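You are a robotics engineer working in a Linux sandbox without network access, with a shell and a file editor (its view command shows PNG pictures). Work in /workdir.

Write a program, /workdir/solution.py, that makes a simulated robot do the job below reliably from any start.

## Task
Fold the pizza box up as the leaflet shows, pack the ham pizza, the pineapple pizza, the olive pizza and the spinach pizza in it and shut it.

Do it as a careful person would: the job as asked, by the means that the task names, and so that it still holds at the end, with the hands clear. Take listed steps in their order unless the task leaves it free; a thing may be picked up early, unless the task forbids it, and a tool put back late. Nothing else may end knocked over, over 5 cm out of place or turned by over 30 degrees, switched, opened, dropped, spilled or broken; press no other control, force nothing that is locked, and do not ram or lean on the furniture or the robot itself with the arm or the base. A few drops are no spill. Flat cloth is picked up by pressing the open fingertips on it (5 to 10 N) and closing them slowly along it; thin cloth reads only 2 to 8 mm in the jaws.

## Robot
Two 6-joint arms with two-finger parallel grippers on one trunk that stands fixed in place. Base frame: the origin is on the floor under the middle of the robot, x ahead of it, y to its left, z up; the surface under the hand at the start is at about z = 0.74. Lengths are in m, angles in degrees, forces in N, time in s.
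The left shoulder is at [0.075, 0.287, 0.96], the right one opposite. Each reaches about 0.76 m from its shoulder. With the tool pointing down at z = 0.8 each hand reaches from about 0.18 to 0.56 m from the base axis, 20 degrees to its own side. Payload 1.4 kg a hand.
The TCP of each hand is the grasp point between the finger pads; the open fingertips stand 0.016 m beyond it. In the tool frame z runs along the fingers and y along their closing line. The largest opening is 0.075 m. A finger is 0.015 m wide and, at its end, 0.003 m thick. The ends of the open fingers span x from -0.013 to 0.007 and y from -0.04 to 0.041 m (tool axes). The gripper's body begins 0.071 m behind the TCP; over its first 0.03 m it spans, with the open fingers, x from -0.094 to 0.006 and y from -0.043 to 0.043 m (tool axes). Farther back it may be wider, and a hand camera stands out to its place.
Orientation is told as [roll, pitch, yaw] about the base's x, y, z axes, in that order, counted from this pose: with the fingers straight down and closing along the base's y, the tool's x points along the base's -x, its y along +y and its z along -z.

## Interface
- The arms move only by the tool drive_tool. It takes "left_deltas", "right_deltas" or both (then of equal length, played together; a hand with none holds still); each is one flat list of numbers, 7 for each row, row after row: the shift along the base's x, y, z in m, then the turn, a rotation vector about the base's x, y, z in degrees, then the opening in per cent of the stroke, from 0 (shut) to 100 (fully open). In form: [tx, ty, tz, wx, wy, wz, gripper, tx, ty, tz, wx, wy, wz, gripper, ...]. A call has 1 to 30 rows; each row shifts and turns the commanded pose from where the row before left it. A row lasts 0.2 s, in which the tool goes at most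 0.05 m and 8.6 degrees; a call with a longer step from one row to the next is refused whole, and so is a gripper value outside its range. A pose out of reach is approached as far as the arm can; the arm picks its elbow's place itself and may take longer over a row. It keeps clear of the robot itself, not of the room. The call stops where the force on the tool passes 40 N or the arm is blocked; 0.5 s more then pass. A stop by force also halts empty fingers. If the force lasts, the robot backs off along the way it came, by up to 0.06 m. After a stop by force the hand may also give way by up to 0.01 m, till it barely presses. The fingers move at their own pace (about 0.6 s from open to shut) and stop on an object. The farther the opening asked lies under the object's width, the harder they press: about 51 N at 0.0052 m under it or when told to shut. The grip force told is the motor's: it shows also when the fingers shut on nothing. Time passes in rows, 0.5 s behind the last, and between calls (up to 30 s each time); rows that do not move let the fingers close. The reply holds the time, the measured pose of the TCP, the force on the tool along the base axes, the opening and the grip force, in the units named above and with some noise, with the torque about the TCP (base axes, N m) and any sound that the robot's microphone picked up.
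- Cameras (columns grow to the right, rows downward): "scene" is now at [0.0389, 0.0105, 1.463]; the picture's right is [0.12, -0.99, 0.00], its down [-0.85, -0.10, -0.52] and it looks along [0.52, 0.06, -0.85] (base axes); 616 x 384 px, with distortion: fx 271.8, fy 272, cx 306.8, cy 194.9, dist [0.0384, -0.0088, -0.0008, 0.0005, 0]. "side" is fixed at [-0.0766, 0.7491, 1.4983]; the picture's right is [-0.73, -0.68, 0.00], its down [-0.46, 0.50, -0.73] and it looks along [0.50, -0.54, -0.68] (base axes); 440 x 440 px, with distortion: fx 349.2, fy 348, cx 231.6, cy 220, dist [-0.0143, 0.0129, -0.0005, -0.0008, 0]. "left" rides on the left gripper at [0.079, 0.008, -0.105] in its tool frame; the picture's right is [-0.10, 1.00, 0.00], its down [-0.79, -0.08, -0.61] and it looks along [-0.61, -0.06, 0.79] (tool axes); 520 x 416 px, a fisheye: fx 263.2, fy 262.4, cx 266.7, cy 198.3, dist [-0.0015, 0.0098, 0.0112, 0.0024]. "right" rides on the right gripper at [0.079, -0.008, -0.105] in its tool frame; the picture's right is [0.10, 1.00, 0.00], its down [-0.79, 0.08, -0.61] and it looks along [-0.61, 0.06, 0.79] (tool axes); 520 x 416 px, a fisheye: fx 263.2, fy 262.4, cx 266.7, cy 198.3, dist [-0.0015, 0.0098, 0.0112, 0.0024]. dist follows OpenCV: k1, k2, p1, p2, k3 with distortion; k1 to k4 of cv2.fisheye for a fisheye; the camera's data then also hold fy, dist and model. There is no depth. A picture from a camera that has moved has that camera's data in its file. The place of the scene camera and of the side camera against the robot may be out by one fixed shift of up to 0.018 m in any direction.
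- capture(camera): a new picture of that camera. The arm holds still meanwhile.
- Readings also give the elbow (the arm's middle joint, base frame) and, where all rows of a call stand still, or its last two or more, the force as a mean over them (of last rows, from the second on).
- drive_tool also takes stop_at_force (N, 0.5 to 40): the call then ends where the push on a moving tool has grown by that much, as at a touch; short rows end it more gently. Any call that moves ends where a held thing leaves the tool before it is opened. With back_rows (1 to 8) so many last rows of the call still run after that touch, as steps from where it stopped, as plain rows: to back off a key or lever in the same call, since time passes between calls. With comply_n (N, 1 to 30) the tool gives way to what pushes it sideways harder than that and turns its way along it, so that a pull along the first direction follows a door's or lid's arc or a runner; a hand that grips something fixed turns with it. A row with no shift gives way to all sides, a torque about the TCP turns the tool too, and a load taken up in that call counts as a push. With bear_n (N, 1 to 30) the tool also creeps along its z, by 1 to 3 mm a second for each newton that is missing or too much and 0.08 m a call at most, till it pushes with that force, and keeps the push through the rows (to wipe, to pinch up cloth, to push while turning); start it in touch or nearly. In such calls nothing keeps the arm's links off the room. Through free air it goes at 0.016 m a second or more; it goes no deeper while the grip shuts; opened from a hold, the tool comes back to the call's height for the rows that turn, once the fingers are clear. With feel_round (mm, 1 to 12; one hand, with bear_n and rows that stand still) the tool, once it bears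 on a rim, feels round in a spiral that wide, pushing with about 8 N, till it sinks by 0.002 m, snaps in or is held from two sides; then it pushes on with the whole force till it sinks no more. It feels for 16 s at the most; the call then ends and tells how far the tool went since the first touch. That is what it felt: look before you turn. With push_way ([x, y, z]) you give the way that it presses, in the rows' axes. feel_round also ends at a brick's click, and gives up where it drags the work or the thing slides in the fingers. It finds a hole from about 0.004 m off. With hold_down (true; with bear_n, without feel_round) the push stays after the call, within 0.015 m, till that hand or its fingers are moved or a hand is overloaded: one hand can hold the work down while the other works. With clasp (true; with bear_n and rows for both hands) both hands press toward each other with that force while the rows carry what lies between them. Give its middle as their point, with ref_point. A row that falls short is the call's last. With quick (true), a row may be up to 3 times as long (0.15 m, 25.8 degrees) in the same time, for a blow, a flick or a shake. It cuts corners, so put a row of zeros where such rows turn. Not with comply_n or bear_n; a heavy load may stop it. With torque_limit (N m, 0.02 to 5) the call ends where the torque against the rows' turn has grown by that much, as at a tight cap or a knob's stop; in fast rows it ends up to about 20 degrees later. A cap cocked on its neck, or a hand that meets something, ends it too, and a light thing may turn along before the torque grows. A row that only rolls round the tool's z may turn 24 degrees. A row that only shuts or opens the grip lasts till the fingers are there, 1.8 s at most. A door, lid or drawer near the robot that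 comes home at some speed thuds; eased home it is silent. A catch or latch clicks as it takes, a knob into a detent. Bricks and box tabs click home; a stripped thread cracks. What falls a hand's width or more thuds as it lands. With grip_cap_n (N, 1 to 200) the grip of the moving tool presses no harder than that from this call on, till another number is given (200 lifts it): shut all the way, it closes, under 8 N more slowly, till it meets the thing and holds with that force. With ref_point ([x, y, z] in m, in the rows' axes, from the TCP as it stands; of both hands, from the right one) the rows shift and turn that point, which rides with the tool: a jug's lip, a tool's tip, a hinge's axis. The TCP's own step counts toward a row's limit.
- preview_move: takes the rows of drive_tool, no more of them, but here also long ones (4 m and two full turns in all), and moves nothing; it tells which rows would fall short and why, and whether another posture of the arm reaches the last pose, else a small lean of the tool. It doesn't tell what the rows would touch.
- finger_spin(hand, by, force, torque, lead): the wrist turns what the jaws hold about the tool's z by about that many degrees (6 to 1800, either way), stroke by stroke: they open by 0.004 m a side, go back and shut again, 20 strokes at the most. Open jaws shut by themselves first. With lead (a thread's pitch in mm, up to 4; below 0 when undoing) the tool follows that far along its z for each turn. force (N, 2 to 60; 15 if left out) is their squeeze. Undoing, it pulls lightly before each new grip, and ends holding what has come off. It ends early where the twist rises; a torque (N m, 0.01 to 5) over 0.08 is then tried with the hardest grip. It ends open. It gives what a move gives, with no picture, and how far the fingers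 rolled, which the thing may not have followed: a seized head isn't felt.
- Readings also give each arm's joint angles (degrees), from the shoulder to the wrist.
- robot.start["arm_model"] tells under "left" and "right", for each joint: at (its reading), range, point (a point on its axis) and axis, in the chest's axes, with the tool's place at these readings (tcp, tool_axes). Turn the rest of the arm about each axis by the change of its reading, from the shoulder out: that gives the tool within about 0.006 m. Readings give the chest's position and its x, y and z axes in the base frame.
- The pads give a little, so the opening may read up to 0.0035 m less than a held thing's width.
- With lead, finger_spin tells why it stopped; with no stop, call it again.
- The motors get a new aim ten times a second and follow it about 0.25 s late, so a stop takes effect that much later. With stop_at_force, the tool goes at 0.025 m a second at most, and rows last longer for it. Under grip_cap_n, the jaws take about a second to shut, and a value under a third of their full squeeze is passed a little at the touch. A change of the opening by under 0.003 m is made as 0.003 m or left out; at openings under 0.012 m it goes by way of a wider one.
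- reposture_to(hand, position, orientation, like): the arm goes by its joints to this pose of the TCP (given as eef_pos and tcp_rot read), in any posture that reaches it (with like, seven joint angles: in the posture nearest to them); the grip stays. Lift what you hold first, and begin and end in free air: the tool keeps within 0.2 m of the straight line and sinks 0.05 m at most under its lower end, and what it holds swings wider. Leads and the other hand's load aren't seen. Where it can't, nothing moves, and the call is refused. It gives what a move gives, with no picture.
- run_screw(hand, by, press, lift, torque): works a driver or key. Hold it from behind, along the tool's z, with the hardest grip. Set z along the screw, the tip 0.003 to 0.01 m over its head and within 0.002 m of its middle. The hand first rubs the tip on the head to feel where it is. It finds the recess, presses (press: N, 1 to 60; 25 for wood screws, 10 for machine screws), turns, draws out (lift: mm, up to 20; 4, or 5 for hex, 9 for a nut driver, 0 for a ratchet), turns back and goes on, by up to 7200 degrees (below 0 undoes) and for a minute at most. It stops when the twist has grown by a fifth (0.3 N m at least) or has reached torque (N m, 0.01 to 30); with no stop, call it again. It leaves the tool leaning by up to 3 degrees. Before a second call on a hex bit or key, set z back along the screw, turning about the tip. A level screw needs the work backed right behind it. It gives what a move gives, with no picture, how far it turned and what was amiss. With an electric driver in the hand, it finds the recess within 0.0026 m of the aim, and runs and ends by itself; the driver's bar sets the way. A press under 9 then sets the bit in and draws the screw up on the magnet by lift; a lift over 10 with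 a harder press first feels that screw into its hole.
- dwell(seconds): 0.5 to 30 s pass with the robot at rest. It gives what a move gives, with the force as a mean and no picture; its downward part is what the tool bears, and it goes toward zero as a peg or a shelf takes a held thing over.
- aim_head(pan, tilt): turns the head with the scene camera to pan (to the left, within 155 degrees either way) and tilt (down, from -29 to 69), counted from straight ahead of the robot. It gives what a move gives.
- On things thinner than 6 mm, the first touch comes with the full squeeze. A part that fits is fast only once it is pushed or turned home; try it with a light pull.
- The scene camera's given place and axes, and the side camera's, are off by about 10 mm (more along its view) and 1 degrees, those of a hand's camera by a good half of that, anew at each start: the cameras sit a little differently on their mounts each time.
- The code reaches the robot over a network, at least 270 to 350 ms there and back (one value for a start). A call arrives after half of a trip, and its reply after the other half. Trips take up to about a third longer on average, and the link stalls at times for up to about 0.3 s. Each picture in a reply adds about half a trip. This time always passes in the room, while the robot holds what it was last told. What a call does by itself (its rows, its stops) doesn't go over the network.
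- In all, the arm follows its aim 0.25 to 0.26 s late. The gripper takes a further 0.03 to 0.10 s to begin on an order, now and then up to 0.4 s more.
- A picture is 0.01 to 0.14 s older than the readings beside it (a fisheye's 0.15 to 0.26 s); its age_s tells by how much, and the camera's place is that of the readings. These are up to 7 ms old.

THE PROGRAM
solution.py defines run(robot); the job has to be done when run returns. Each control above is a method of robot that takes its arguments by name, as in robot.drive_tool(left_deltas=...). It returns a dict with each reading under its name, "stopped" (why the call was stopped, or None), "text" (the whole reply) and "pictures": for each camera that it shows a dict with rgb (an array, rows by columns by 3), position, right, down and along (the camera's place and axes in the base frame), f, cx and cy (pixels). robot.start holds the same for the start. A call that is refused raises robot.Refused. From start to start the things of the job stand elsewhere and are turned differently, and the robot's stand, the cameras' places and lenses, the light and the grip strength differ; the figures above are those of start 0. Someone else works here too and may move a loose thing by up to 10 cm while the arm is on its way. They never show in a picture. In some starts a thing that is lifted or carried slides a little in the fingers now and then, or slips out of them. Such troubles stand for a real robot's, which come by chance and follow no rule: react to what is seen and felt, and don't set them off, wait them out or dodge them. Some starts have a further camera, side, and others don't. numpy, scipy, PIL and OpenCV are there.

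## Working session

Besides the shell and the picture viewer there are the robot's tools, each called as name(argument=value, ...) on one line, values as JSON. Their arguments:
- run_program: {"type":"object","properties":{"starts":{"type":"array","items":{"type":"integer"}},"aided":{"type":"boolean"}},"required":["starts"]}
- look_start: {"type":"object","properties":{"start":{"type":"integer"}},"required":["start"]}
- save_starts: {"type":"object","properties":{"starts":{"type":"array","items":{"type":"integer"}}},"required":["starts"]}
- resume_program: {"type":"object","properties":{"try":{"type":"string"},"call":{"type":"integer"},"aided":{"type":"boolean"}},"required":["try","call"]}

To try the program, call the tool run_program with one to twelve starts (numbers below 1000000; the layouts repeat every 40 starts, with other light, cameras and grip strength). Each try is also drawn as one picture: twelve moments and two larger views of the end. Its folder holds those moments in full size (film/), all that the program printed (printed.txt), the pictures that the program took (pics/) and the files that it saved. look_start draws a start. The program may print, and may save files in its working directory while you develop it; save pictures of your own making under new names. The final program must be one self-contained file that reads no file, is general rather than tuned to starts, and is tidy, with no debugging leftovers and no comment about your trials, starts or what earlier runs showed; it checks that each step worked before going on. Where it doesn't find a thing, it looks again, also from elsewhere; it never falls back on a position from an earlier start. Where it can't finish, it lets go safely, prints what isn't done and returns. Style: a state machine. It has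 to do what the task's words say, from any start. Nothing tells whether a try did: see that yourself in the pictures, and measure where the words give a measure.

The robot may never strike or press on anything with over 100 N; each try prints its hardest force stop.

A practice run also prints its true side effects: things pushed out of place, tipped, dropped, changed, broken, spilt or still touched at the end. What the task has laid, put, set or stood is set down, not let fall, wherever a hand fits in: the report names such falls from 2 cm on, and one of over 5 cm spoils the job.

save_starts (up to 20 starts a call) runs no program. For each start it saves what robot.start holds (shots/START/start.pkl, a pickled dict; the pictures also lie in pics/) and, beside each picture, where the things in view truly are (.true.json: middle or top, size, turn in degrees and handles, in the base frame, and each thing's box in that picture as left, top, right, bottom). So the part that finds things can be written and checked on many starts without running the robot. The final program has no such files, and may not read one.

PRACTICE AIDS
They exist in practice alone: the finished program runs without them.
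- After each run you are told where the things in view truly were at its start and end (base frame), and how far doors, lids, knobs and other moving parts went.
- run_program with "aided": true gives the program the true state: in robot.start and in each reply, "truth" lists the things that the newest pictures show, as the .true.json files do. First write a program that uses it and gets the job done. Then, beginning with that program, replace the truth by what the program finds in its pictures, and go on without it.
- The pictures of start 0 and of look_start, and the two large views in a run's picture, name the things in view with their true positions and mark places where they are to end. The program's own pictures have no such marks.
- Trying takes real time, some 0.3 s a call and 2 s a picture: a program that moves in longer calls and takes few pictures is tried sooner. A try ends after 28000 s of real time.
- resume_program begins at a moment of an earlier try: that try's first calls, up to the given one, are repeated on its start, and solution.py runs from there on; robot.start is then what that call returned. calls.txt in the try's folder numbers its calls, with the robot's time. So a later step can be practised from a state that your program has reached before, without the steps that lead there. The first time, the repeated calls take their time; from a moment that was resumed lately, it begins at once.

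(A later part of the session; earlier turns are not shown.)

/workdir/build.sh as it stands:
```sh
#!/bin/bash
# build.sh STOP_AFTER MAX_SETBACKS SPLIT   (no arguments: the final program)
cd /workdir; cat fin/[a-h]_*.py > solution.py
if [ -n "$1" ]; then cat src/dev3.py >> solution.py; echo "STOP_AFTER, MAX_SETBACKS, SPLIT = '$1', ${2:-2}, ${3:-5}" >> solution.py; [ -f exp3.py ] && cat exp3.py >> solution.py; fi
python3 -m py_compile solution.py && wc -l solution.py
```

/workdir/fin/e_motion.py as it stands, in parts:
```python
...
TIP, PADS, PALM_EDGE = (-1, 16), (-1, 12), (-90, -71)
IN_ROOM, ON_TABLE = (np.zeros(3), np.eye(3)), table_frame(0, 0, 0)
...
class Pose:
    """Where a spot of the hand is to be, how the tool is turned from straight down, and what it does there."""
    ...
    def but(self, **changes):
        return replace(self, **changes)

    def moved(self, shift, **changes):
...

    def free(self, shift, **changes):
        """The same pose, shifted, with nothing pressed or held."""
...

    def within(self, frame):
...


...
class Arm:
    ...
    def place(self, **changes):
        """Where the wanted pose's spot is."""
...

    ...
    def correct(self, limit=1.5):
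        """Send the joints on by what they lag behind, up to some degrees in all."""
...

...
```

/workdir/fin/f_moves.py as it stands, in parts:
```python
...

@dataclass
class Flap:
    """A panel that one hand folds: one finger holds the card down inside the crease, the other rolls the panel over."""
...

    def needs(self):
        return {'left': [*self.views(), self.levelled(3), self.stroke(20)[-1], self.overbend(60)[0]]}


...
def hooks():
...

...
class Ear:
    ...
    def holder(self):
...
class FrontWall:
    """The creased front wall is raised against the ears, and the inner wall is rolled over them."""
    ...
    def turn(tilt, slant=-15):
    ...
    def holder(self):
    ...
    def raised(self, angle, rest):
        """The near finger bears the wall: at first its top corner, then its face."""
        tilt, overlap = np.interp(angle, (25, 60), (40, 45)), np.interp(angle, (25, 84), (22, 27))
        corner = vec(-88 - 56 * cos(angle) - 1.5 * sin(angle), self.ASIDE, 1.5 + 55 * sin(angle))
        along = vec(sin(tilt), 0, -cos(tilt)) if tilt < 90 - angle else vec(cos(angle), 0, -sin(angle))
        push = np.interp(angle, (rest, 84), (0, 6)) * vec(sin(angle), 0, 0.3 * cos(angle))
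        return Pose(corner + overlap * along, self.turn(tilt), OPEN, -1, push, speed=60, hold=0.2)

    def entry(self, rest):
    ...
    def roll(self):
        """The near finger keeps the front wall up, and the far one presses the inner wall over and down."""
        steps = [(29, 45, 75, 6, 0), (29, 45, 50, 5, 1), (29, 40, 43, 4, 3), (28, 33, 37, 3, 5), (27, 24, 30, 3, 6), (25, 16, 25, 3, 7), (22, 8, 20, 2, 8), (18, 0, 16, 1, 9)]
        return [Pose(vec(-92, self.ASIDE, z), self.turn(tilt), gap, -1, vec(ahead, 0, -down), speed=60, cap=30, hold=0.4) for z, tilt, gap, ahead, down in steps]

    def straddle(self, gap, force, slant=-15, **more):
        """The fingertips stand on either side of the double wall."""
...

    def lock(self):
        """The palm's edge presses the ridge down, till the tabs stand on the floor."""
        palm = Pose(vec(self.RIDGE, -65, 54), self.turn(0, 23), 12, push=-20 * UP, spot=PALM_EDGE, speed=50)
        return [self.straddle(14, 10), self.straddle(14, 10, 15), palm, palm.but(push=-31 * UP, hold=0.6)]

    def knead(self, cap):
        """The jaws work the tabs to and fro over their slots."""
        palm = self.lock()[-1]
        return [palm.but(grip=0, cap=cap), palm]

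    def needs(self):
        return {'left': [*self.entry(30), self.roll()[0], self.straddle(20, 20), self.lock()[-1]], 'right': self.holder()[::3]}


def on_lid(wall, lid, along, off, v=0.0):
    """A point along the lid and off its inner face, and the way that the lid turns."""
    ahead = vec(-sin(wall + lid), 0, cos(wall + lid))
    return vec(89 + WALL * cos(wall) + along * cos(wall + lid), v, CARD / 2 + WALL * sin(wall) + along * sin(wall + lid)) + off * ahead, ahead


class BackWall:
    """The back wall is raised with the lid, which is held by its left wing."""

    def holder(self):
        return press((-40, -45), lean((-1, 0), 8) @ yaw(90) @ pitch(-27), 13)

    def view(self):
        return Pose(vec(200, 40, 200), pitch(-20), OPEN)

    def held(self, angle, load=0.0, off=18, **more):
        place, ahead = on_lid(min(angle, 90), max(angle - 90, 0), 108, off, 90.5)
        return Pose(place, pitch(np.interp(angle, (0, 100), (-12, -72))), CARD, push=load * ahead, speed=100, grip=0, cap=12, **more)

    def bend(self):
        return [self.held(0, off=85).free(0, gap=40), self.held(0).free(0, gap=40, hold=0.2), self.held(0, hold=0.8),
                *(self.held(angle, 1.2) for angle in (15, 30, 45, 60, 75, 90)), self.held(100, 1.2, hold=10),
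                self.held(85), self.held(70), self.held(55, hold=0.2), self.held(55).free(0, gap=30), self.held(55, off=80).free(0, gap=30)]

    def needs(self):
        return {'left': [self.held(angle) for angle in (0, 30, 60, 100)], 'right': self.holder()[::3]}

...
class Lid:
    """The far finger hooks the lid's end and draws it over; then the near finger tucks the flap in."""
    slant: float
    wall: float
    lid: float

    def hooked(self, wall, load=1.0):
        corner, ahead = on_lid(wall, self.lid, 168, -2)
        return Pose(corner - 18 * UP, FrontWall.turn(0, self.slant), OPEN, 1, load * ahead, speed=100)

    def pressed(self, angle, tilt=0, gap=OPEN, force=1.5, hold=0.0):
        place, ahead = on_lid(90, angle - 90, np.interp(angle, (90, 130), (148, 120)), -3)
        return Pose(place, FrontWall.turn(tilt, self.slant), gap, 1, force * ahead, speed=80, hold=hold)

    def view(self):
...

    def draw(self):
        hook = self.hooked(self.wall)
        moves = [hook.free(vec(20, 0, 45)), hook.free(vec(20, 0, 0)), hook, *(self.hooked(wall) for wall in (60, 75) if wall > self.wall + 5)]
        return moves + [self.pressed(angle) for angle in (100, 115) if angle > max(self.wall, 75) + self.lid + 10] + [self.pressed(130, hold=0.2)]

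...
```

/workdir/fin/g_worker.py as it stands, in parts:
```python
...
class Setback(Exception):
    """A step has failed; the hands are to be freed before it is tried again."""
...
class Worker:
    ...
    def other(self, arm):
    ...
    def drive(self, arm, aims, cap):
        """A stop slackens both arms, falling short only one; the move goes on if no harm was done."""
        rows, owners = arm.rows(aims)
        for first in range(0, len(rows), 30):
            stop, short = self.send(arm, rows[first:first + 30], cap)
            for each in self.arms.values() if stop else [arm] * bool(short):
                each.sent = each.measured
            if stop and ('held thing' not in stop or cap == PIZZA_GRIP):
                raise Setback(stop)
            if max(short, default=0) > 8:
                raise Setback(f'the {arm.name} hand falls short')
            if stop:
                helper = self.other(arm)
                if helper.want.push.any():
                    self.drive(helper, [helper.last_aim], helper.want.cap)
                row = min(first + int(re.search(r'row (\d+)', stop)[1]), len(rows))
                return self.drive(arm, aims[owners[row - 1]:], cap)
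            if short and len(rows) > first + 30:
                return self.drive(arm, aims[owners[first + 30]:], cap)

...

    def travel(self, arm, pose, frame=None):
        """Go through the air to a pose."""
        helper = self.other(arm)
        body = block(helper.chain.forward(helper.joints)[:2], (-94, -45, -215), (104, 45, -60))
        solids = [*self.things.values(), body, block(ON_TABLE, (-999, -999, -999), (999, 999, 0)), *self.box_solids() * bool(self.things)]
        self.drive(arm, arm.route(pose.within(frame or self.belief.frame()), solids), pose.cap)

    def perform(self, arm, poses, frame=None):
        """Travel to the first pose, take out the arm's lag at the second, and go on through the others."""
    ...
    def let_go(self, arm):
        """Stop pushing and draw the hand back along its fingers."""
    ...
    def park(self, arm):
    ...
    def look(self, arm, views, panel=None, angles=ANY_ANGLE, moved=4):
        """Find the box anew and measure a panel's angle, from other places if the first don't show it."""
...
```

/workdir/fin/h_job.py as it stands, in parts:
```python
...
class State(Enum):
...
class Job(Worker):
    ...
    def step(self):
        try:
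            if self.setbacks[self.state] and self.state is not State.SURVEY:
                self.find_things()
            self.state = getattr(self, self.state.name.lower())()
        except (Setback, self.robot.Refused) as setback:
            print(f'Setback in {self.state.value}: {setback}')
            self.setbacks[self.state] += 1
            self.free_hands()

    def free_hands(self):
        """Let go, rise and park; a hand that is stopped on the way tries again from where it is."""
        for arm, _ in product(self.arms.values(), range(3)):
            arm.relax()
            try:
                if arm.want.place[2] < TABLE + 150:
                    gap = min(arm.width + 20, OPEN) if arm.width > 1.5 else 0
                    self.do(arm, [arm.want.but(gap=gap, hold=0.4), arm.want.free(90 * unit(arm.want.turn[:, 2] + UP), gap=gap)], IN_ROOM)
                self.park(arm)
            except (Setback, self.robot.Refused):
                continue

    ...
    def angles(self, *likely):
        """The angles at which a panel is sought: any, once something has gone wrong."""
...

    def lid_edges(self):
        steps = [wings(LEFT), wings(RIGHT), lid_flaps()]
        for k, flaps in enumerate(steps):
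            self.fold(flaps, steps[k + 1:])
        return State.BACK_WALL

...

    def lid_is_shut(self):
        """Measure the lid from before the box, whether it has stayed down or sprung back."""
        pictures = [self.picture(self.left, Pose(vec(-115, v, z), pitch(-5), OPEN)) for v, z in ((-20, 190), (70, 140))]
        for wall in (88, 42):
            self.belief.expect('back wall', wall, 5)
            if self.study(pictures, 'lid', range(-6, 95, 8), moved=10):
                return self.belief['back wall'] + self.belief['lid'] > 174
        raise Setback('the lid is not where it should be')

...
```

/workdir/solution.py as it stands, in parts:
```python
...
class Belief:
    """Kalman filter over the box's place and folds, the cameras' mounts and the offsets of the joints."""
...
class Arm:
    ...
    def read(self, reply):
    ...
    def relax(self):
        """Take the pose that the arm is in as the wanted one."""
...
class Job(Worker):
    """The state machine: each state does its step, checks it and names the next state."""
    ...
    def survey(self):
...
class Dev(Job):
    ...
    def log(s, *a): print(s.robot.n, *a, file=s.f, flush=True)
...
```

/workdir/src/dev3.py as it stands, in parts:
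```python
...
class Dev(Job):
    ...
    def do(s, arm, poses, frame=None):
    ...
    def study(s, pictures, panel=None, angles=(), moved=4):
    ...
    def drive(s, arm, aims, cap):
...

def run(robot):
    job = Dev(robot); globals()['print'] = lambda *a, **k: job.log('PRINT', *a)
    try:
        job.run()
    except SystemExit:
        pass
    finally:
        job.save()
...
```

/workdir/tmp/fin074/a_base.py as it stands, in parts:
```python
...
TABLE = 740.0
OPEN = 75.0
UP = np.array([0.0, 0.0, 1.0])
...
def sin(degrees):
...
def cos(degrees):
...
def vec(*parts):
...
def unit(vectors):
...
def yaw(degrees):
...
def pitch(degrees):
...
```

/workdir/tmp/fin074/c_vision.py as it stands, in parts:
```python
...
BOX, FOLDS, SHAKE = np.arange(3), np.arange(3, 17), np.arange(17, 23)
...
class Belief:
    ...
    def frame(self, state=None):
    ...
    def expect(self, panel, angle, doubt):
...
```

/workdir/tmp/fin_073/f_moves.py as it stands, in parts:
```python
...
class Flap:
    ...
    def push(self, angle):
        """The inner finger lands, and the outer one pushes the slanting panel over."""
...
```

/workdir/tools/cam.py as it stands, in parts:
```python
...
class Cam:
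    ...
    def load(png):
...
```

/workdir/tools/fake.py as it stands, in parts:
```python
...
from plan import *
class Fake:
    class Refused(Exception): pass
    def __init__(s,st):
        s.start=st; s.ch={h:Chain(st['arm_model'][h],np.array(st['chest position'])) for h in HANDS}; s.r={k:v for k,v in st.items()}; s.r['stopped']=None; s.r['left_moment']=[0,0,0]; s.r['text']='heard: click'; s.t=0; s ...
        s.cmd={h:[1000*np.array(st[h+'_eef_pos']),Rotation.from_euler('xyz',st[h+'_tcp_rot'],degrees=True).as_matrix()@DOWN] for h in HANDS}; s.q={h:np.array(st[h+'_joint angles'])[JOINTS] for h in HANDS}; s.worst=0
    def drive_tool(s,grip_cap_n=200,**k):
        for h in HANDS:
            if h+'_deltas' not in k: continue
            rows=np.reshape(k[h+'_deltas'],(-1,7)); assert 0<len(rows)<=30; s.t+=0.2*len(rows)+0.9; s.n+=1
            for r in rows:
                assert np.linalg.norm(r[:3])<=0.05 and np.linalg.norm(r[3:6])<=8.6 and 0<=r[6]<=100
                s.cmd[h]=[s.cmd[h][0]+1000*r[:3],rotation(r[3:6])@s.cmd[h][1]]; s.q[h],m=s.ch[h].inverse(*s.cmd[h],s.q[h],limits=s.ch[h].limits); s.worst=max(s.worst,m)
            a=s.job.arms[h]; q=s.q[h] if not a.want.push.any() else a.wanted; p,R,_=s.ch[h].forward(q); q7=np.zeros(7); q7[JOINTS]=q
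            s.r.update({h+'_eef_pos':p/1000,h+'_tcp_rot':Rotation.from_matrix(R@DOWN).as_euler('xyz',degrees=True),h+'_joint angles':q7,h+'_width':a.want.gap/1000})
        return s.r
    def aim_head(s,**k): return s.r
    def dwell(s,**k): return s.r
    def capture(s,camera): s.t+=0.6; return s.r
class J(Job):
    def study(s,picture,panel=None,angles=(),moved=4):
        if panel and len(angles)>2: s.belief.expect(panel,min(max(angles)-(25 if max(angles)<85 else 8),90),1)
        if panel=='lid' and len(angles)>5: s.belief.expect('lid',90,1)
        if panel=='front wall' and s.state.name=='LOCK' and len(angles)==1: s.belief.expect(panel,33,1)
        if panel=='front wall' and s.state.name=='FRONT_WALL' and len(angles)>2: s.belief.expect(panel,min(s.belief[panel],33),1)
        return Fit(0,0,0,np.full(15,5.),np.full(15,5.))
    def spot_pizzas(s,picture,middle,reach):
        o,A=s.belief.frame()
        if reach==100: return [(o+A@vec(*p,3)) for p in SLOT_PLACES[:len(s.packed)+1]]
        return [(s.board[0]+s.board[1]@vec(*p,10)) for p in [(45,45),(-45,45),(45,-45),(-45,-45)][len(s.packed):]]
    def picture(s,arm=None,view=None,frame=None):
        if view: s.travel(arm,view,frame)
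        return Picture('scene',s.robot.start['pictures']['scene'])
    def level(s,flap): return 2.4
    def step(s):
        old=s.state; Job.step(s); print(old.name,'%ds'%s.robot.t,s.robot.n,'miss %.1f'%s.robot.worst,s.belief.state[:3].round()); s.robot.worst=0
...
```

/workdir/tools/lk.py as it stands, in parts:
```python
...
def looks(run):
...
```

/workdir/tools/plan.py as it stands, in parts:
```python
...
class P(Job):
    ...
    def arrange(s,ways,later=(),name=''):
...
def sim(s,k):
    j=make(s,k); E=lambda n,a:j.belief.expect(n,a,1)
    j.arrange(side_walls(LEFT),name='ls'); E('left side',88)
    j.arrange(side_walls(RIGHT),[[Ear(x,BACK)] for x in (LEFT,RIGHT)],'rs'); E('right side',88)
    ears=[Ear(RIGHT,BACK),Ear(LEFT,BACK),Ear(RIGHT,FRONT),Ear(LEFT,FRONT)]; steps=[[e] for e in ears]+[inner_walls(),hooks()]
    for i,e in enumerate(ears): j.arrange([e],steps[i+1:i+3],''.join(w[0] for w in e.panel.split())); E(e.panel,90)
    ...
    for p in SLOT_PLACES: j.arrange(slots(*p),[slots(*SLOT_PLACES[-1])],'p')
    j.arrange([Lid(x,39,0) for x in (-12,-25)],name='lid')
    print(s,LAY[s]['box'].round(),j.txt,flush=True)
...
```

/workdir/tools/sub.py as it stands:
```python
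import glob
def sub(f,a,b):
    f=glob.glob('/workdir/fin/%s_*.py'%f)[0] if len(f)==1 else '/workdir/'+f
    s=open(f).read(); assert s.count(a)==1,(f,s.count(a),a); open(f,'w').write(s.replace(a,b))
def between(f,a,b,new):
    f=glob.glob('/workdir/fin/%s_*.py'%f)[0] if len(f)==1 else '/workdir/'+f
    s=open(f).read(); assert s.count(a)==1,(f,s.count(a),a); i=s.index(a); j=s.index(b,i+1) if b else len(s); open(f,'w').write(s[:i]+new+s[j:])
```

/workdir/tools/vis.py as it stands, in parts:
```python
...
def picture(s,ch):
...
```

```bash
cd /workdir && python3 - <<'E'
import sys; sys.path.insert(0,'tools')
from sub import *
sub('f',"push = np.interp(angle, (rest, 84), (0, 6)) * vec(sin(angle), 0, 0.3 * cos(angle))",
        "push = np.interp(angle, (rest, rest + 0.5 * (84 - rest), 84), (0, 5, 9)) * vec(sin(angle), 0, 0.6 * cos(angle))")
sub('f',"steps = [(29, 45, 75, 6, 0), (29, 45, 50, 5, 1), (29, 40, 43, 4, 3), (28, 33, 37, 3, 5), (27, 24, 30, 3, 6), (25, 16, 25, 3, 7), (22, 8, 20, 2, 8), (18, 0, 16, 1, 9)]",
        "steps = [(45, 75, 29, 9, 0), (45, 50, 29, 8, 0), (40, 43, 29, 6.5, 2), (33, 37, 28, 5, 4), (24, 30, 27, 3.5, 5), (16, 25, 25, 3, 6), (8, 20, 22, 2, 7), (0, 16, 18, 1, 8)]")
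sub('f',"for z, tilt, gap, ahead, down in steps]","for tilt, gap, z, ahead, down in steps]")
between('f','    def lock(self):','    def needs(self):\n        return {\'left\': [*self.entry(30)','''    def astride(self):
        """The jaws close on a double wall that stands up already."""
        wide = self.straddle(OPEN, 0)
        return [wide.free(90 * UP), wide.free(15 * UP), self.roll()[-1]]

    def lock(self):
        """The palm's edge presses the ridge down, till the tabs stand on the floor."""
        palm = Pose(vec(self.RIDGE, -65, 54), self.turn(0, 23), 12, push=-18 * UP, spot=PALM_EDGE, speed=50)
        return [self.straddle(14, 9), self.straddle(14, 9, 15), palm, palm.but(push=-29 * UP, hold=0.6)]

''')
between('f','    def draw(self):','@dataclass\nclass Slot','''    def watch(self):
        """From the side, the other hand sees how the box slides and how far the lid has come."""
        return Pose(vec(-15, -235, 100), yaw(self.twist) @ pitch(-10), OPEN)

    def draw(self):
        hook, drawn = self.hooked(self.wall), self.pressed(130, hold=0.2)
        if self.wall + self.lid > 125:
            return [drawn.free(70 * UP), drawn.free(10 * UP), drawn]
        moves = [hook.free(vec(20, 0, 45)), hook.free(vec(20, 0, 0)), hook, *(self.hooked(wall) for wall in (60, 75) if wall > self.wall + 5)]
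        return moves + [self.pressed(angle) for angle in (100, 115) if angle > max(self.wall, 75) + self.lid + 10] + [drawn]

    def lower(self):
        return [self.pressed(140, 5), self.pressed(150, 10, hold=0.2)]

    def tuck(self):
        return [self.pressed(158, 19, 64), self.pressed(160, 19, 56, hold=0.4), self.pressed(168, 23, 54, hold=0.4), self.pressed(172, 18, 54, hold=0.4)]

    def seat(self):
        return [self.pressed(173, 14, 62), self.pressed(175, 5, hold=0.4), self.pressed(180, force=3, hold=0.4), self.pressed(180, force=6, hold=8)]

    def needs(self):
        return {'left': self.draw()[1:] + self.tuck(), 'right': [self.watch()]}


''')
sub('f',"    slant: float\n    wall: float\n","    slant: float\n    twist: float\n    wall: float\n")
sub('g','''    def travel(self, arm, pose, frame=None):''','''    def bear(self, arm, pose):
        """A move against the work; where it is stopped, it is made again with less force."""
        for share in (1, 0.8, 0.6):
            try:
                return self.do(arm, [pose.but(push=share * pose.push)])
            except Setback:
                arm.want, arm.trim = arm.want.but(push=np.zeros(3)), np.zeros(6)
                self.hold_on(self.other(arm))
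        raise Setback(f'the {arm.name} hand meets something hard')

    def hold_on(self, arm):
        if arm.want.push.any():
            self.drive(arm, [arm.last_aim], arm.want.cap)

    def lag(self, arm):
        """How far a hand is from where it should be, in the box frame."""
        return (arm.place() - arm.want.place) @ self.belief.frame()[1]

    def travel(self, arm, pose, frame=None):''')
sub('g','''                helper = self.other(arm)
                if helper.want.push.any():
                    self.drive(helper, [helper.last_aim], helper.want.cap)
''','''                self.hold_on(self.other(arm))
''')
between('h','    def lock(self):','    def lid_edges(self):','''    def lock(self):
        """The tabs are home when both have clicked and the wall stays up."""
        front, views = self.arrange([FrontWall()]), hooks()[0].views()
        self.look(self.left, views, 'front wall', self.angles(self.belief['front wall']))
        for _ in range(3):
            if self.belief['front wall'] < 80:
                self.roll_over(front)
            elif self.clicks < 2:
                self.perform(self.left, front.astride())
            else:
                break
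            self.press_home(front)
            self.look(self.left, views, 'front wall', range(42, 92, 8), moved=10)
        if self.belief['front wall'] < 80:
            raise Setback('the tabs do not hold in their slots')
        return State.LID_EDGES

    def roll_over(self, front):
        """Raise the front wall and roll the inner wall over; a finger that gets ahead has pushed the box along."""
        arm, rest, play = self.left, max(self.belief['front wall'], 32), vec(1.5, 1.5, 1.5, 4.5, 4.5, 4.5)
        self.clicks = 0
        self.perform(self.right, front.holder())
        self.perform(arm, front.entry(rest))
        for angle in np.linspace(rest, 84, 6):
            self.do(arm, [front.raised(angle, rest)])
            arm.correct(play)
        for pose in front.roll():
            self.bear(arm, pose)
            lag = self.lag(arm)
            if arm.width > pose.gap + 9 or np.linalg.norm(lag) > 20:
                raise Setback('the inner wall does not roll over')
            shift = np.clip(lag[0] - 2, 0, 3) * self.belief.frame()[1][:, 0]
            self.belief.state[BOX[:2]] += shift[:2]
            arm.want = arm.want.moved(shift)
            arm.correct(play)
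        for panel, angle in (('front wall', 50), ('wall top', 25), ('inner wall', 87)):
            self.belief.expect(panel, angle, 10)

    def press_home(self, front):
        """Press the double wall down, and work the tabs to and fro over their slots till they click."""
        arm = self.left
        arm.trim[:] = 0
        for gap, force in ((18, 15), (22, 19), (26, 23)):
            self.bear(arm, front.straddle(gap, force, hold=0.8))
            if arm.place()[2] < TABLE + 9:
                break
        if self.right.want.push.any():
            self.let_go(self.right)
        self.park(self.right)
        for pose in front.lock():
            self.bear(arm, pose)
        palm = pose.but(push=arm.want.push)
        for cap in (5, 5, 8, 8, 12):
            if self.clicks < 2:
                self.bear(arm, palm.but(grip=0, cap=cap))
                self.bear(arm, palm)
        self.do(arm, [arm.want.free(0, gap=12), arm.want.free(0, gap=OPEN, hold=0.4), arm.want.free(95 * UP, gap=OPEN)], IN_ROOM)
        if self.clicks:
            for panel, angle in (('wall top', 88), ('inner wall', 91)):
                self.belief.expect(panel, angle, 1)

''')
between('h','    def lid_is_shut(self):','def run(robot):','''    def lid_is_shut(self, lid):
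        """Measure the lid from beside and before the box, whether it has stayed down or sprung back."""
        pictures = [self.picture(self.right, lid.watch()), self.picture(self.left, Pose(vec(-115, 50, 190), pitch(-5), OPEN))]
        for wall in (88, 42):
            self.belief.expect('back wall', wall, 5)
            if self.study(pictures, 'lid', range(-6, 95, 8), moved=10):
                return self.belief['back wall'] + self.belief['lid'] > 174
        raise Setback('the lid is not where it should be')

    def lids(self):
        return [Lid(slant, twist, self.belief['back wall'], self.belief['lid']) for slant in (-8, -16) for twist in (80, 60)]

    def shut(self):
        if not (self.setbacks[self.state] and self.lid_is_shut(self.lids()[0])):
            lid = self.arrange(self.lids())
            self.look(self.left, [lid.view()], 'back wall', [self.belief['back wall']])
            self.study([self.picture(self.right, lid.watch())])
            self.close(replace(lid, wall=self.belief['back wall'], lid=self.belief['lid']))
            if not self.lid_is_shut(lid):
                raise Setback('the lid does not stay shut')
        for arm in self.arms.values():
            self.park(arm)
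        return State.DONE

    def close(self, lid):
        """Draw the lid over and tuck it in; the hand then rises clear of it, wherever it has got to."""
        arm = self.left
        self.perform(arm, lid.draw())
        for angle, poses in ((40, lid.lower()), (60, lid.tuck())):
            self.belief.expect('back wall', 90, 2)
            self.study([self.picture(self.right)], 'lid', (angle - 10, angle, angle + 10), moved=15)
            self.do(arm, poses)
        if np.linalg.norm(self.lag(arm)) < 25:
            self.do(arm, lid.seat())
        self.do(arm, [arm.want.free(0, gap=OPEN), lid.pressed(130).free(100 * UP).within(self.belief.frame())], IN_ROOM)


''')
sub('h',"except (Setback, self.robot.Refused) as setback:","except Exception as setback:")
sub('h','''                if arm.want.place[2] < TABLE + 150:
                    gap = min(arm.width + 20, OPEN) if arm.width > 1.5 else 0
                    self.do(arm, [arm.want.but(gap=gap, hold=0.4), arm.want.free(90 * unit(arm.want.turn[:, 2] + UP), gap=gap)], IN_ROOM)
''','''                if arm.want.place[2] < TABLE + 150:
                    gap = min(arm.width + 20, OPEN) if arm.width > 1.5 else 0
                    away = 100 * unit(arm.want.turn[:, 2] + UP)
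                    away[0] = max(away[0], 230 - arm.want.place[0])
                    self.do(arm, [arm.want.but(gap=gap, hold=0.4), arm.want.free(away, gap=gap)], IN_ROOM)
''')
sub('tools/plan.py',"j.arrange([Lid(x,39,0) for x in (-12,-25)],name='lid')","j.arrange(j.lids(),name='lid')")
E
sed -n 30,40p tools/plan.py; cat tools/vis.py | head -20; time python3 tools/plan.py 0 2 8 18 37 5 23
```

```text
if __name__=='__main__':
    for s in map(int,sys.argv[2:]): t=time.time(); sim(s,float(sys.argv[1])); print('   %.0fs'%(time.time()-t))
import sys; sys.path.insert(0,'/workdir/tools')
from data import *
import types
for f in sorted(glob.glob('/workdir/fin/[a-h]_*.py')): exec(compile(open(f).read(),f,'exec'))
TN={'left lid wing':'left wing','right lid wing':'right wing','lid flap':'flap'}
def truth_state(T):
    t=T['pizza box']; T={TN.get(k,k):v for k,v in T.items()}
    return np.r_[1000*np.array(t['centre'][:2]),(t['yaw']+90+180)%360-180,[T[n]['now'] if n in T else 0 for n in NAMES[1:]]]
def chains(run):
    st=pickle.load(open(f'/workdir/runs/{run}/log.pkl','rb'))[0][0]
    return {h:Chain(st['arm_model'][h],np.array(st['chest position'])) for h in HANDS}
def picture(s,ch):
    d=json.load(open(s['file'][:-4]+'.json')); d['rgb']=cv2.imread(s['file'])[:,:,::-1].copy(); h=s['cam']; arm=None
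    if h in HANDS:
        r=s['reply']; tool=Rotation.from_euler('xyz',r[h+'_tcp_rot'],degrees=True).as_matrix()@DOWN
        arm=types.SimpleNamespace(chain=ch[h],read_joints=ch[h].inverse(1000*np.array(r[h+'_eef_pos']),tool,np.array(r[h+'_joint angles'])[JOINTS])[0])
    return Picture(h,d,arm)
def draw(b,pic,state,scale=1.5,gamma=1):
    m=b.measure(pic,state,8); o,A=b.frame(state); t,s,_,_=BLANK.pose(o,A,state[FOLDS]); P,ac,seen,wood,faint=BLANK.marks(t,s,pic.eye)
    im=(pic.rgb[:,:,::-1]*(0.7+0.3*pic.clear[...,None])).astype(np.uint8); im=cv2.resize(im,None,fx=scale,fy=scale,interpolation=cv2.INTER_CUBIC)
2 [351.  68.   4.]  ls1:17 >340,160,0 rs0:19 rbe0:32 lbe0:24 >460,120,-10 rfe0:21 lfe0:22 >440,100,10 iw1:17 hk0:20 fw0:10 >200,80,20 lw3:21 rw0:14 fl1:14 >340,80,20 bw0:23 p0:43 p0:34 p0:43 p0:43 lid2:14
   31s
8 [388.  50.   8.]  ls3:0 >340,80,-10 rs0:18 rbe0:25 lbe0:13 >460,80,-10 rfe0:21 lfe0:24 >440,100,10 iw1:17 hk0:20 fw0:10 >200,80,10 lw3:22 rw2:15 fl1:11 >320,60,10 bw0:26 p0:43 p1:40 p0:43 p1:43 >320,100,20 lid0:21
   22s
18 [393.  75.  -2.]  ls3:19 rs0:15 rbe0:12 >280,40,10 lbe0:24 >460,40,-10 rfe0:18 lfe0:13 >440,60,10 iw1:13 hk0:21 fw0:8 >200,140,-20 lw2:20 rw2:17 >200,0,30 fl1:19 >320,20,10 bw0:27 p0:43 p1:40 p0:42 p1:42 >320,20,30 lid0:29
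   20s
37 [376.  83.  -9.]  ls1:20 rs0:18 rbe0:14 >280,80,10 lbe0:23 >460,60,-10 rfe0:21 lfe0:23 >440,80,10 iw1:15 hk0:21 fw0:10 >200,60,20 lw3:21 rw0:13 >200,0,40 fl1:21 >320,20,10 bw0:27 p0:43 p1:40 p0:40 p1:42 >320,20,20 lid2:19
   22s
5 [323. 174.  -9.]  ls2:18 rs0:20 rbe0:33 lbe0:22 >460,120,-10 rfe0:21 lfe0:22 >440,120,10 iw1:17 hk0:19 fw0:9 >200,80,20 lw3:21 rw0:14 fl1:14 >340,120,20 bw0:23 p0:43 p0:34 p0:37 p0:43 lid2:33
   17s
23 [298. 182.   2.]  ls2:15 >300,200,0 rs2:20 rbe0:30 >320,140,0 lbe0:17 >460,120,-20 rfe0:10 lfe0:21 >460,180,20 iw1:17 hk0:19 >420,140,10 fw0:9 >220,140,10 lw3:21 rw0:16 fl1:8 >340,140,0 bw0:14 p1:36 p1:43 p0:36 p1:42 >320,140,10 lid2:17
   24s
real	2m16.799s
user	2m13.367s
sys	0m3.232s
```

```bash
cd /workdir && python3 - <<'E'
import sys; sys.path.insert(0,'tools')
from sub import *
between('h','    def close(self, lid):','def run(robot):','''    def close(self, lid):
        """Draw the lid over and tuck it in; the hand then rises clear of it, however far it has got."""
        arm = self.left
        try:
            self.perform(arm, lid.draw())
            for angle, poses in ((40, lid.lower()), (60, lid.tuck())):
                self.belief.expect('back wall', 90, 2)
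                self.study([self.picture(self.right)], 'lid', (angle - 10, angle, angle + 10), moved=15)
                self.do(arm, poses)
            if np.linalg.norm(self.lag(arm)) < 25:
                self.do(arm, lid.seat())
        except Setback:
            arm.relax()
        self.do(arm, [arm.want.free(0, gap=OPEN), arm.want.free((TABLE + 245 - arm.want.place[2]) * UP, gap=OPEN)], IN_ROOM)


''')
E
cat > exp3.py <<'E'

_T = [(0.2576, 0.0868), (0.2945, 0.1553), (0.2596, 0.0776), (0.3065, 0.1336), (0.3224, 0.0771), (0.352, 0.1836), (0.3022, 0.1448), (0.3319, 0.2156), (0.2681, 0.057), (0.2866, 0.1703), (0.322, 0.0809), (0.3213, 0.0971), (0.3259, 0.2256), (0.3178, 0.1057), (0.2705, 0.0433), (0.297, 0.1525), (0.2556, 0.0944), (0.317, 0.2368), (0.2677, 0.0559), (0.2984, 0.1526), (0.2876, 0.2689), (0.3152, 0.1049), (0.292, 0.1602), (0.3014, 0.1427), (0.3224, 0.0883), (0.3025, 0.1404), (0.3061, 0.1274), (0.2722, 0.03), (0.3121, 0.2419), (0.2676, 0.0469), (0.2579, 0.0958), (0.3042, 0.1363), (0.3029, 0.1407), (0.3276, 0.2217), (0.2953, 0.1555), (0.3589, 0.1637), (0.3053, 0.13), (0.2654, 0.0637), (0.3589, 0.1637), (0.3075, 0.124)]
def _survey(s):
    global LIFT_PINCH, STROKE_PINCH
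    k = int(np.argmin(np.abs(np.array(_T) - s.start['left_eef_pos'][:2]).sum(1)))
    LIFT_PINCH, STROKE_PINCH = [(8.5, 7), (11, 8.5), (7, 5.5)][k % 3]; s.log('VARIANT', k, LIFT_PINCH, time.time())
    return Job.survey(s)
Dev.survey = _survey
CLOCK_CAP, SKIP = 2300, False
E
cat > tools/fake2.py <<'E'
"""Smoke test of the built solution.py (dev or final) with perfect tracking and stubbed looks."""
import sys,os,pickle
LAY=pickle.load(open('/workdir/tmp/layouts.pkl','rb')); S=int(sys.argv[1]); st=pickle.load(open(f'/workdir/shots/{S}/start.pkl','rb'))
exec(compile(open('/workdir/solution.py').read(),'/workdir/solution.py','exec')); os.makedirs('/workdir/tmp/fk',exist_ok=True); os.chdir('/workdir/tmp/fk')
src=open('/workdir/tools/fake.py').read(); exec(src[src.index('class Fake'):src.index('class J(')])
exec(src[src.index('class J('):src.index('    def level')].replace('class J(Job)','class J'))
for n in ('study','spot_pizzas','picture'): setattr(Job,n,getattr(J,n))
_i=Job.__init__
def init(s,robot): R.job=s; _i(s,robot)
Job.__init__=init
l=LAY[S]; find_box=lambda p,b:(l['box'],1); find_board=lambda p:(l['board'],1); find_leaflet=lambda p:(l['leaflet'] if l['sure'] else vec(560,380,0),1)
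Belief.sight_fingertips=lambda *a:True
R=Fake(st); run(R); sys.stdout.write('t=%d calls=%d miss=%.1f state=%s %s\n'%(R.t,R.n,R.worst,R.job.state.name,dict(R.job.setbacks)))
E
./build.sh DONE 3 5 && time python3 tools/fake2.py 5; grep -E "==|CRASH|SETBACK|PRINT|Error" tmp/fk/dev.txt | cut -c1-150
```

```text
1924 solution.py
t=887 calls=358 miss=0.1 state=DONE {}
10 == SURVEY 0s [323 174 -9] 
52 == SIDES 0s [323 174 -9] ls=90 rs=90
58 == SECOND_HAND 0s [323 174 -9] 
145 == EARS 0s [460 120 -10] lfe=90 rfe=90 lbe=90 rbe=90
174 == INNER_WALL 0s [440 120 10] iw=90
187 == FRONT_WALL 0s [440 120 10] fw=33
219 == LOCK 0s [440 120 10] fw=82 wt=88
289 == LID_EDGES 0s [200 80 20] lw=90 rw=90 flap=90
311 == BACK_WALL 0s [340 120 20] bw=31
364 == PACK 0s [340 120 20] 
379 == SHUT 0s [340 120 20] bw=88 lid=90
379 PRINT The box is folded, packed and shut.
real	0m30.649s
user	0m30.017s
sys	0m0.670s
```

run_program(starts=[32,33,34,35,36,37,38,39,1,2,3,4], aided=true)

```text
start 32: the program ran to its end; ended at 2460 s after 1101 calls; force stops 4, the hardest at 40 N; side effects: none; picture: runs/076_start32/film.png
truly, at the start (base frame, m): pizza box middle [0.34, 0.173, 0.741], turned -106.0 degrees; ham pizza middle [0.4, -0.2, 0.759], turned -156.0 degrees; pizza box inside top [0.342, 0.172, 0.743], turned -106.0 degrees; pineapple pizza middle [0.482, -0.163, 0.759], turned -86.0 degrees; olive pizza middle [0.363, -0.118, 0.759], turned -16.0 degrees; spinach pizza middle [0.445, -0.081, 0.759], turned 54.0 degrees; pizza box right side middle [0.307, 0.059, 0.741], turned to 0.0 degrees (shut 90.0, open 0.0); pizza box front wall middle [0.231, 0.204, 0.741], turned to -0.0 degrees (shut 90.0, open 0.0); pizza box right front ear middle [0.197,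 0.091, 0.741], turned to -0.0 degrees (shut 90.0, open 0.0); pizza box wall top middle [0.205, 0.212, 0.741], turned to -0.0 degrees (shut 90.0, open 0.0); pizza box back wall middle [0.449, 0.141, 0.741], turned to -0.0 degrees (shut 90.0, open 0.0); pizza box inner wall middle [0.179, 0.219, 0.741], turned to 0.0 degrees (shut 90.0, open 0.0); pizza box left side middle [0.373, 0.286, 0.741], turned to 0.0 degrees (shut 90.0, open 0.0); pizza box right back ear middle [0.416, 0.028, 0.741], turned to 0.0 degrees (shut 90.0, open 0.0); napkin middle [0.536, -0.398, 0.759], its own corners [[0.519, -0.476, 0.741], [0.457, -0.378, 0.741], [0.627, -0.301, 0.741], [0.66, -0.479, 0.741]], 32% lying open; pizza box left front ear middle [0.263, 0.318, 0.741], turned to -0.0 degrees (shut 90.0, open 0.0)
truly, at the end (base frame, m): pizza box middle [0.332, 0.071, 0.741], turned -72.0 degrees; ham pizza middle [0.315, 0.035, 0.752], turned -137.0 degrees; pizza box inside top [0.333, 0.072, 0.743], turned -72.0 degrees; pineapple pizza middle [0.379, 0.048, 0.752], turned -66.0 degrees; olive pizza middle [0.296, 0.098, 0.752], turned 4.0 degrees; spinach pizza middle [0.354, 0.115, 0.752], turned 73.0 degrees; pizza box inner wall middle [0.241, 0.042, 0.788], turned to 55.9 degrees (shut 90.0, open 0.0); pizza box right front ear middle [0.268, -0.017, 0.766], turned to 86.9 degrees (shut 90.0, open 0.0); pizza box right side middle [0.36, -0.018, 0.766], turned to 89.8 degrees (shut 90.0, open 0.0); pizza box wall top middle [0.218, 0.035, 0.781], turned to 65.0 degrees (shut 90.0, open 0.0); pizza box front wall middle [0.231, 0.039, 0.76], turned to 48.3 degrees (shut 90.0, open 0.0); pizza box left front ear middle [0.229, 0.107, 0.766], turned to 87.4 degrees (shut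 90.0, open 0.0); pizza box right back ear middle [0.434, 0.034, 0.766], turned to 90.1 degrees (shut 90.0, open 0.0); pizza box left side middle [0.303, 0.161, 0.766], turned to 89.7 degrees (shut 90.0, open 0.0); pizza box back wall middle [0.434, 0.105, 0.756], turned to 38.3 degrees (shut 90.0, open 0.0); pizza box left back ear middle [0.39, 0.161, 0.766], turned to 94.5 degrees (shut 90.0, open 0.0)
truly, parts that move: pizza box right side turns from 90 (shut) to 0 (open) degrees: 0 at the start, 0 to 141.2 on the way, 89.8 at the end; pizza box front wall turns from 90 (shut) to 0 (open) degrees: -0 at the start, -0.3 to 91.1 on the way, 48.3 at the end; pizza box right front ear turns from 90 (shut) to 0 (open) degrees: -0 at the start, -10.7 to 137.4 on the way, 86.9 at the end; pizza box wall top turns from 90 (shut) to 0 (open) degrees: -0 at the start, -0 to 132.8 on the way, 65 at the end; pizza box back wall turns from 90 (shut) to 0 (open) degrees: -0 at the start, -1.7 to 39.4 on the way, 38.3 at the end; pizza box inner wall turns from 90 (shut) to 0 (open) degrees: 0 at the start, -1.4 to 104.4 on the way, 55.9 at the end; pizza box left side turns from 90 (shut) to 0 (open) degrees: 0 at the start, 0 to 142.5 on the way, 89.7 at the end; pizza box right back ear turns from 90 (shut) to 0 (open) degrees: 0 at the start, -11 to 155.5 on the way, 90.1 at the end

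start 33: the program ran to its end; ended at 2311 s after 967 calls; force stops 1, the hardest at 40 N; side effects: none; picture: runs/076_start33/film.png
truly, at the start (base frame, m): pizza box middle [0.349, 0.211, 0.741], turned -90.0 degrees; ham pizza middle [0.31, -0.027, 0.759], turned 91.0 degrees; pizza box inside top [0.351, 0.211, 0.743], turned -90.0 degrees; pineapple pizza middle [0.312, -0.117, 0.759], turned 161.0 degrees; olive pizza middle [0.4, -0.025, 0.759], turned -129.0 degrees; spinach pizza middle [0.402, -0.115, 0.759], turned -59.0 degrees; small beech board middle [0.356, -0.071, 0.745], turned 91.0 degrees; pizza box front wall middle [0.236, 0.212, 0.741], turned to -0.0 degrees (shut 90.0, open 0.0); pizza box left side middle [0.349, 0.33, 0.741], turned to 0.0 degrees (shut 90.0, open 0.0); pizza box wall top middle [0.208, 0.212, 0.741], turned to -0.0 degrees (shut 90.0, open 0.0); pizza box right side middle [0.349, 0.093, 0.741], turned to 0.0 degrees (shut 90.0, open 0.0); pizza box back wall middle [0.462, 0.211, 0.741], turned to -0.0 degrees (shut 90.0, open 0.0); pizza box left front ear middle [0.234, 0.33, 0.741], turned to -0.0 degrees (shut 90.0, open 0.0); pizza box inner wall middle [0.182, 0.212, 0.741], turned to 0.0 degrees (shut 90.0, open 0.0); pizza box right front ear middle [0.234, 0.094, 0.741], turned to -0.0 degrees (shut 90.0, open 0.0); pizza box left back ear middle [0.462, 0.329, 0.741], turned to 0.0 degrees (shut 90.0, open 0.0)
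truly, at the end (base frame, m): pizza box middle [0.21, 0.122, 0.741], turned -72.0 degrees; ham pizza middle [0.222, 0.162, 0.752], turned 149.0 degrees; pizza box inside top [0.211, 0.122, 0.743], turned -72.0 degrees; pineapple pizza middle [0.26, 0.099, 0.752], turned 174.0 degrees; olive pizza middle [0.174, 0.148, 0.752], turned -91.0 degrees; spinach pizza middle [0.196, 0.08, 0.752], turned -21.0 degrees; pizza box right front ear middle [0.148, 0.033, 0.766], turned to 89.6 degrees (shut 90.0, open 0.0); small beech board middle [0.356, -0.071, 0.745], turned 91.0 degrees; pizza box right side middle [0.238, 0.032, 0.766], turned to 89.0 degrees (shut 90.0, open 0.0); pizza box front wall middle [0.125, 0.094, 0.766], turned to 89.4 degrees (shut 90.0, open 0.0); pizza box inner wall middle [0.131, 0.097, 0.766], turned to 93.2 degrees (shut 90.0, open 0.0); pizza box wall top middle [0.128, 0.095, 0.79], turned to 85.9 degrees (shut 90.0, open 0.0); pizza box right back ear middle [0.315, 0.084, 0.766], turned to 84.0 degrees (shut 90.0, open 0.0); pizza box right lid wing middle [0.384, 0.078, 0.835], turned to 74.7 degrees (shut 90.0, open 0.0); pizza box left front ear middle [0.108, 0.158, 0.766], turned to 89.6 degrees (shut 90.0, open 0.0); pizza box back wall middle [0.317, 0.156, 0.745], turned to 7.3 degrees (shut 90.0, open 0.0)
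truly, parts that move: pizza box front wall turns from 90 (shut) to 0 (open) degrees: -0 at the start, -0.3 to 91.9 on the way, 89.4 at the end; pizza box left side turns from 90 (shut) to 0 (open) degrees: 0 at the start, 0 to 142 on the way, 89 at the end; pizza box wall top turns from 90 (shut) to 0 (open) degrees: -0 at the start, -0 to 88.4 on the way, 85.9 at the end; pizza box right side turns from 90 (shut) to 0 (open) degrees: 0 at the start, 0 to 142.1 on the way, 89 at the end; pizza box back wall turns from 90 (shut) to 0 (open) degrees: -0 at the start, -1.6 to 27.5 on the way, 7.3 at the end; pizza box left front ear turns from 90 (shut) to 0 (open) degrees: -0 at the start, -12.5 to 147.4 on the way, 89.6 at the end; pizza box inner wall turns from 90 (shut) to 0 (open) degrees: 0 at the start, 0 to 127.9 on the way, 93.2 at the end; pizza box right front ear turns from 90 (shut) to 0 (open) degrees: -0 at the start, -12.7 to 139.1 on the way, 89.6 at the end

start 34: the program ran to its end; ended at 1938 s after 806 calls; force stops 0; side effects: mini pizza3 broken; picture: runs/076_start34/film.png
truly, at the start (base frame, m): pizza box middle [0.409, 0.198, 0.741], turned -92.0 degrees; ham pizza middle [0.524, -0.047, 0.759], turned -20.0 degrees; pizza box inside top [0.411, 0.198, 0.743], turned -92.0 degrees; pineapple pizza middle [0.44, -0.016, 0.759], turned 50.0 degrees; olive pizza middle [0.493, -0.131, 0.759], turned 120.0 degrees; spinach pizza middle [0.409, -0.1, 0.759], turned -170.0 degrees; pizza box front wall middle [0.296, 0.202, 0.741], turned to -0.0 degrees (shut 90.0, open 0.0); pizza box wall top middle [0.269, 0.203, 0.741], turned to -0.0 degrees (shut 90.0, open 0.0); pizza box inner wall middle [0.242, 0.204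, 0.741], turned to 0.0 degrees (shut 90.0, open 0.0); pizza box right front ear middle [0.29, 0.085, 0.741], turned to -0.0 degrees (shut 90.0, open 0.0); pizza box right side middle [0.405, 0.08, 0.741], turned to 0.0 degrees (shut 90.0, open 0.0); pizza box left front ear middle [0.299, 0.32, 0.741], turned to -0.0 degrees (shut 90.0, open 0.0); small beech board middle [0.467, -0.074, 0.745], turned -20.0 degrees; pizza box left side middle [0.414, 0.317, 0.741], turned to 0.0 degrees (shut 90.0, open 0.0); pizza box back wall middle [0.523, 0.194, 0.741], turned to -0.0 degrees (shut 90.0, open 0.0); pizza box right back ear middle [0.518, 0.076, 0.741], turned to 0.0 degrees (shut 90.0, open 0.0)
truly, at the end (base frame, m): pizza box middle [0.35, 0.147, 0.741], turned -59.0 degrees; ham pizza middle [0.404, 0.14, 0.752], turned 9.0 degrees; pizza box inside top [0.351, 0.148, 0.743], turned -59.0 degrees; pineapple pizza middle [0.363, 0.196, 0.752], turned 80.0 degrees; olive pizza middle [0.277, -0.189, 0.749], turned 88.0 degrees; spinach pizza middle [0.309, 0.161, 0.752], turned -140.0 degrees; pizza box left lid wing middle [0.461, 0.321, 0.839], turned to 83.4 degrees (shut 90.0, open 0.0); pizza box left side middle [0.301, 0.228, 0.766], turned to 89.7 degrees (shut 90.0, open 0.0); pizza box left back ear middle [0.387, 0.248, 0.766], turned to 93.5 degrees (shut 90.0, open 0.0); pizza box left front ear middle [0.243, 0.158, 0.766], turned to 89.6 degrees (shut 90.0, open 0.0); pizza box lid flap middle [0.565, 0.277, 0.891], turned to 77.6 degrees (shut 90.0, open 0.0); pizza box lid middle [0.516, 0.247, 0.822], turned to -0.8 degrees (shut 90.0, open 0.0); pizza box back wall middle [0.442, 0.203, 0.756], turned to 38.3 degrees (shut 90.0, open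 0.0); napkin middle [0.586, -0.348, 0.759], its own corners [[0.569, -0.426, 0.741], [0.507, -0.328, 0.741], [0.677, -0.251, 0.741], [0.71, -0.429, 0.741]], 32% lying open; pizza box wall top middle [0.276, 0.103, 0.79], turned to 85.6 degrees (shut 90.0, open 0.0); pizza box inner wall middle [0.279, 0.105, 0.766], turned to 93.5 degrees (shut 90.0, open 0.0)
truly, parts that move: pizza box front wall turns from 90 (shut) to 0 (open) degrees: -0 at the start, -0.2 to 90.9 on the way, 89.4 at the end; pizza box wall top turns from 90 (shut) to 0 (open) degrees: -0 at the start, -0 to 86.4 on the way, 85.6 at the end; pizza box inner wall turns from 90 (shut) to 0 (open) degrees: 0 at the start, -0.2 to 135.3 on the way, 93.5 at the end; pizza box right front ear turns from 90 (shut) to 0 (open) degrees: -0 at the start, -13.4 to 142.1 on the way, 89.6 at the end; pizza box right side turns from 90 (shut) to 0 (open) degrees: 0 at the start, 0 to 142.4 on the way, 89 at the end; pizza box left front ear turns from 90 (shut) to 0 (open) degrees: -0 at the start, -12.1 to 143.7 on the way, 89.6 at the end; pizza box left side turns from 90 (shut) to 0 (open) degrees: 0 at the start, 0 to 141.8 on the way, 89.7 at the end; pizza box back wall turns from 90 (shut) to 0 (open) degrees: -0 at the start, -1.3 to 39.7 on the way, 38.3 at the end

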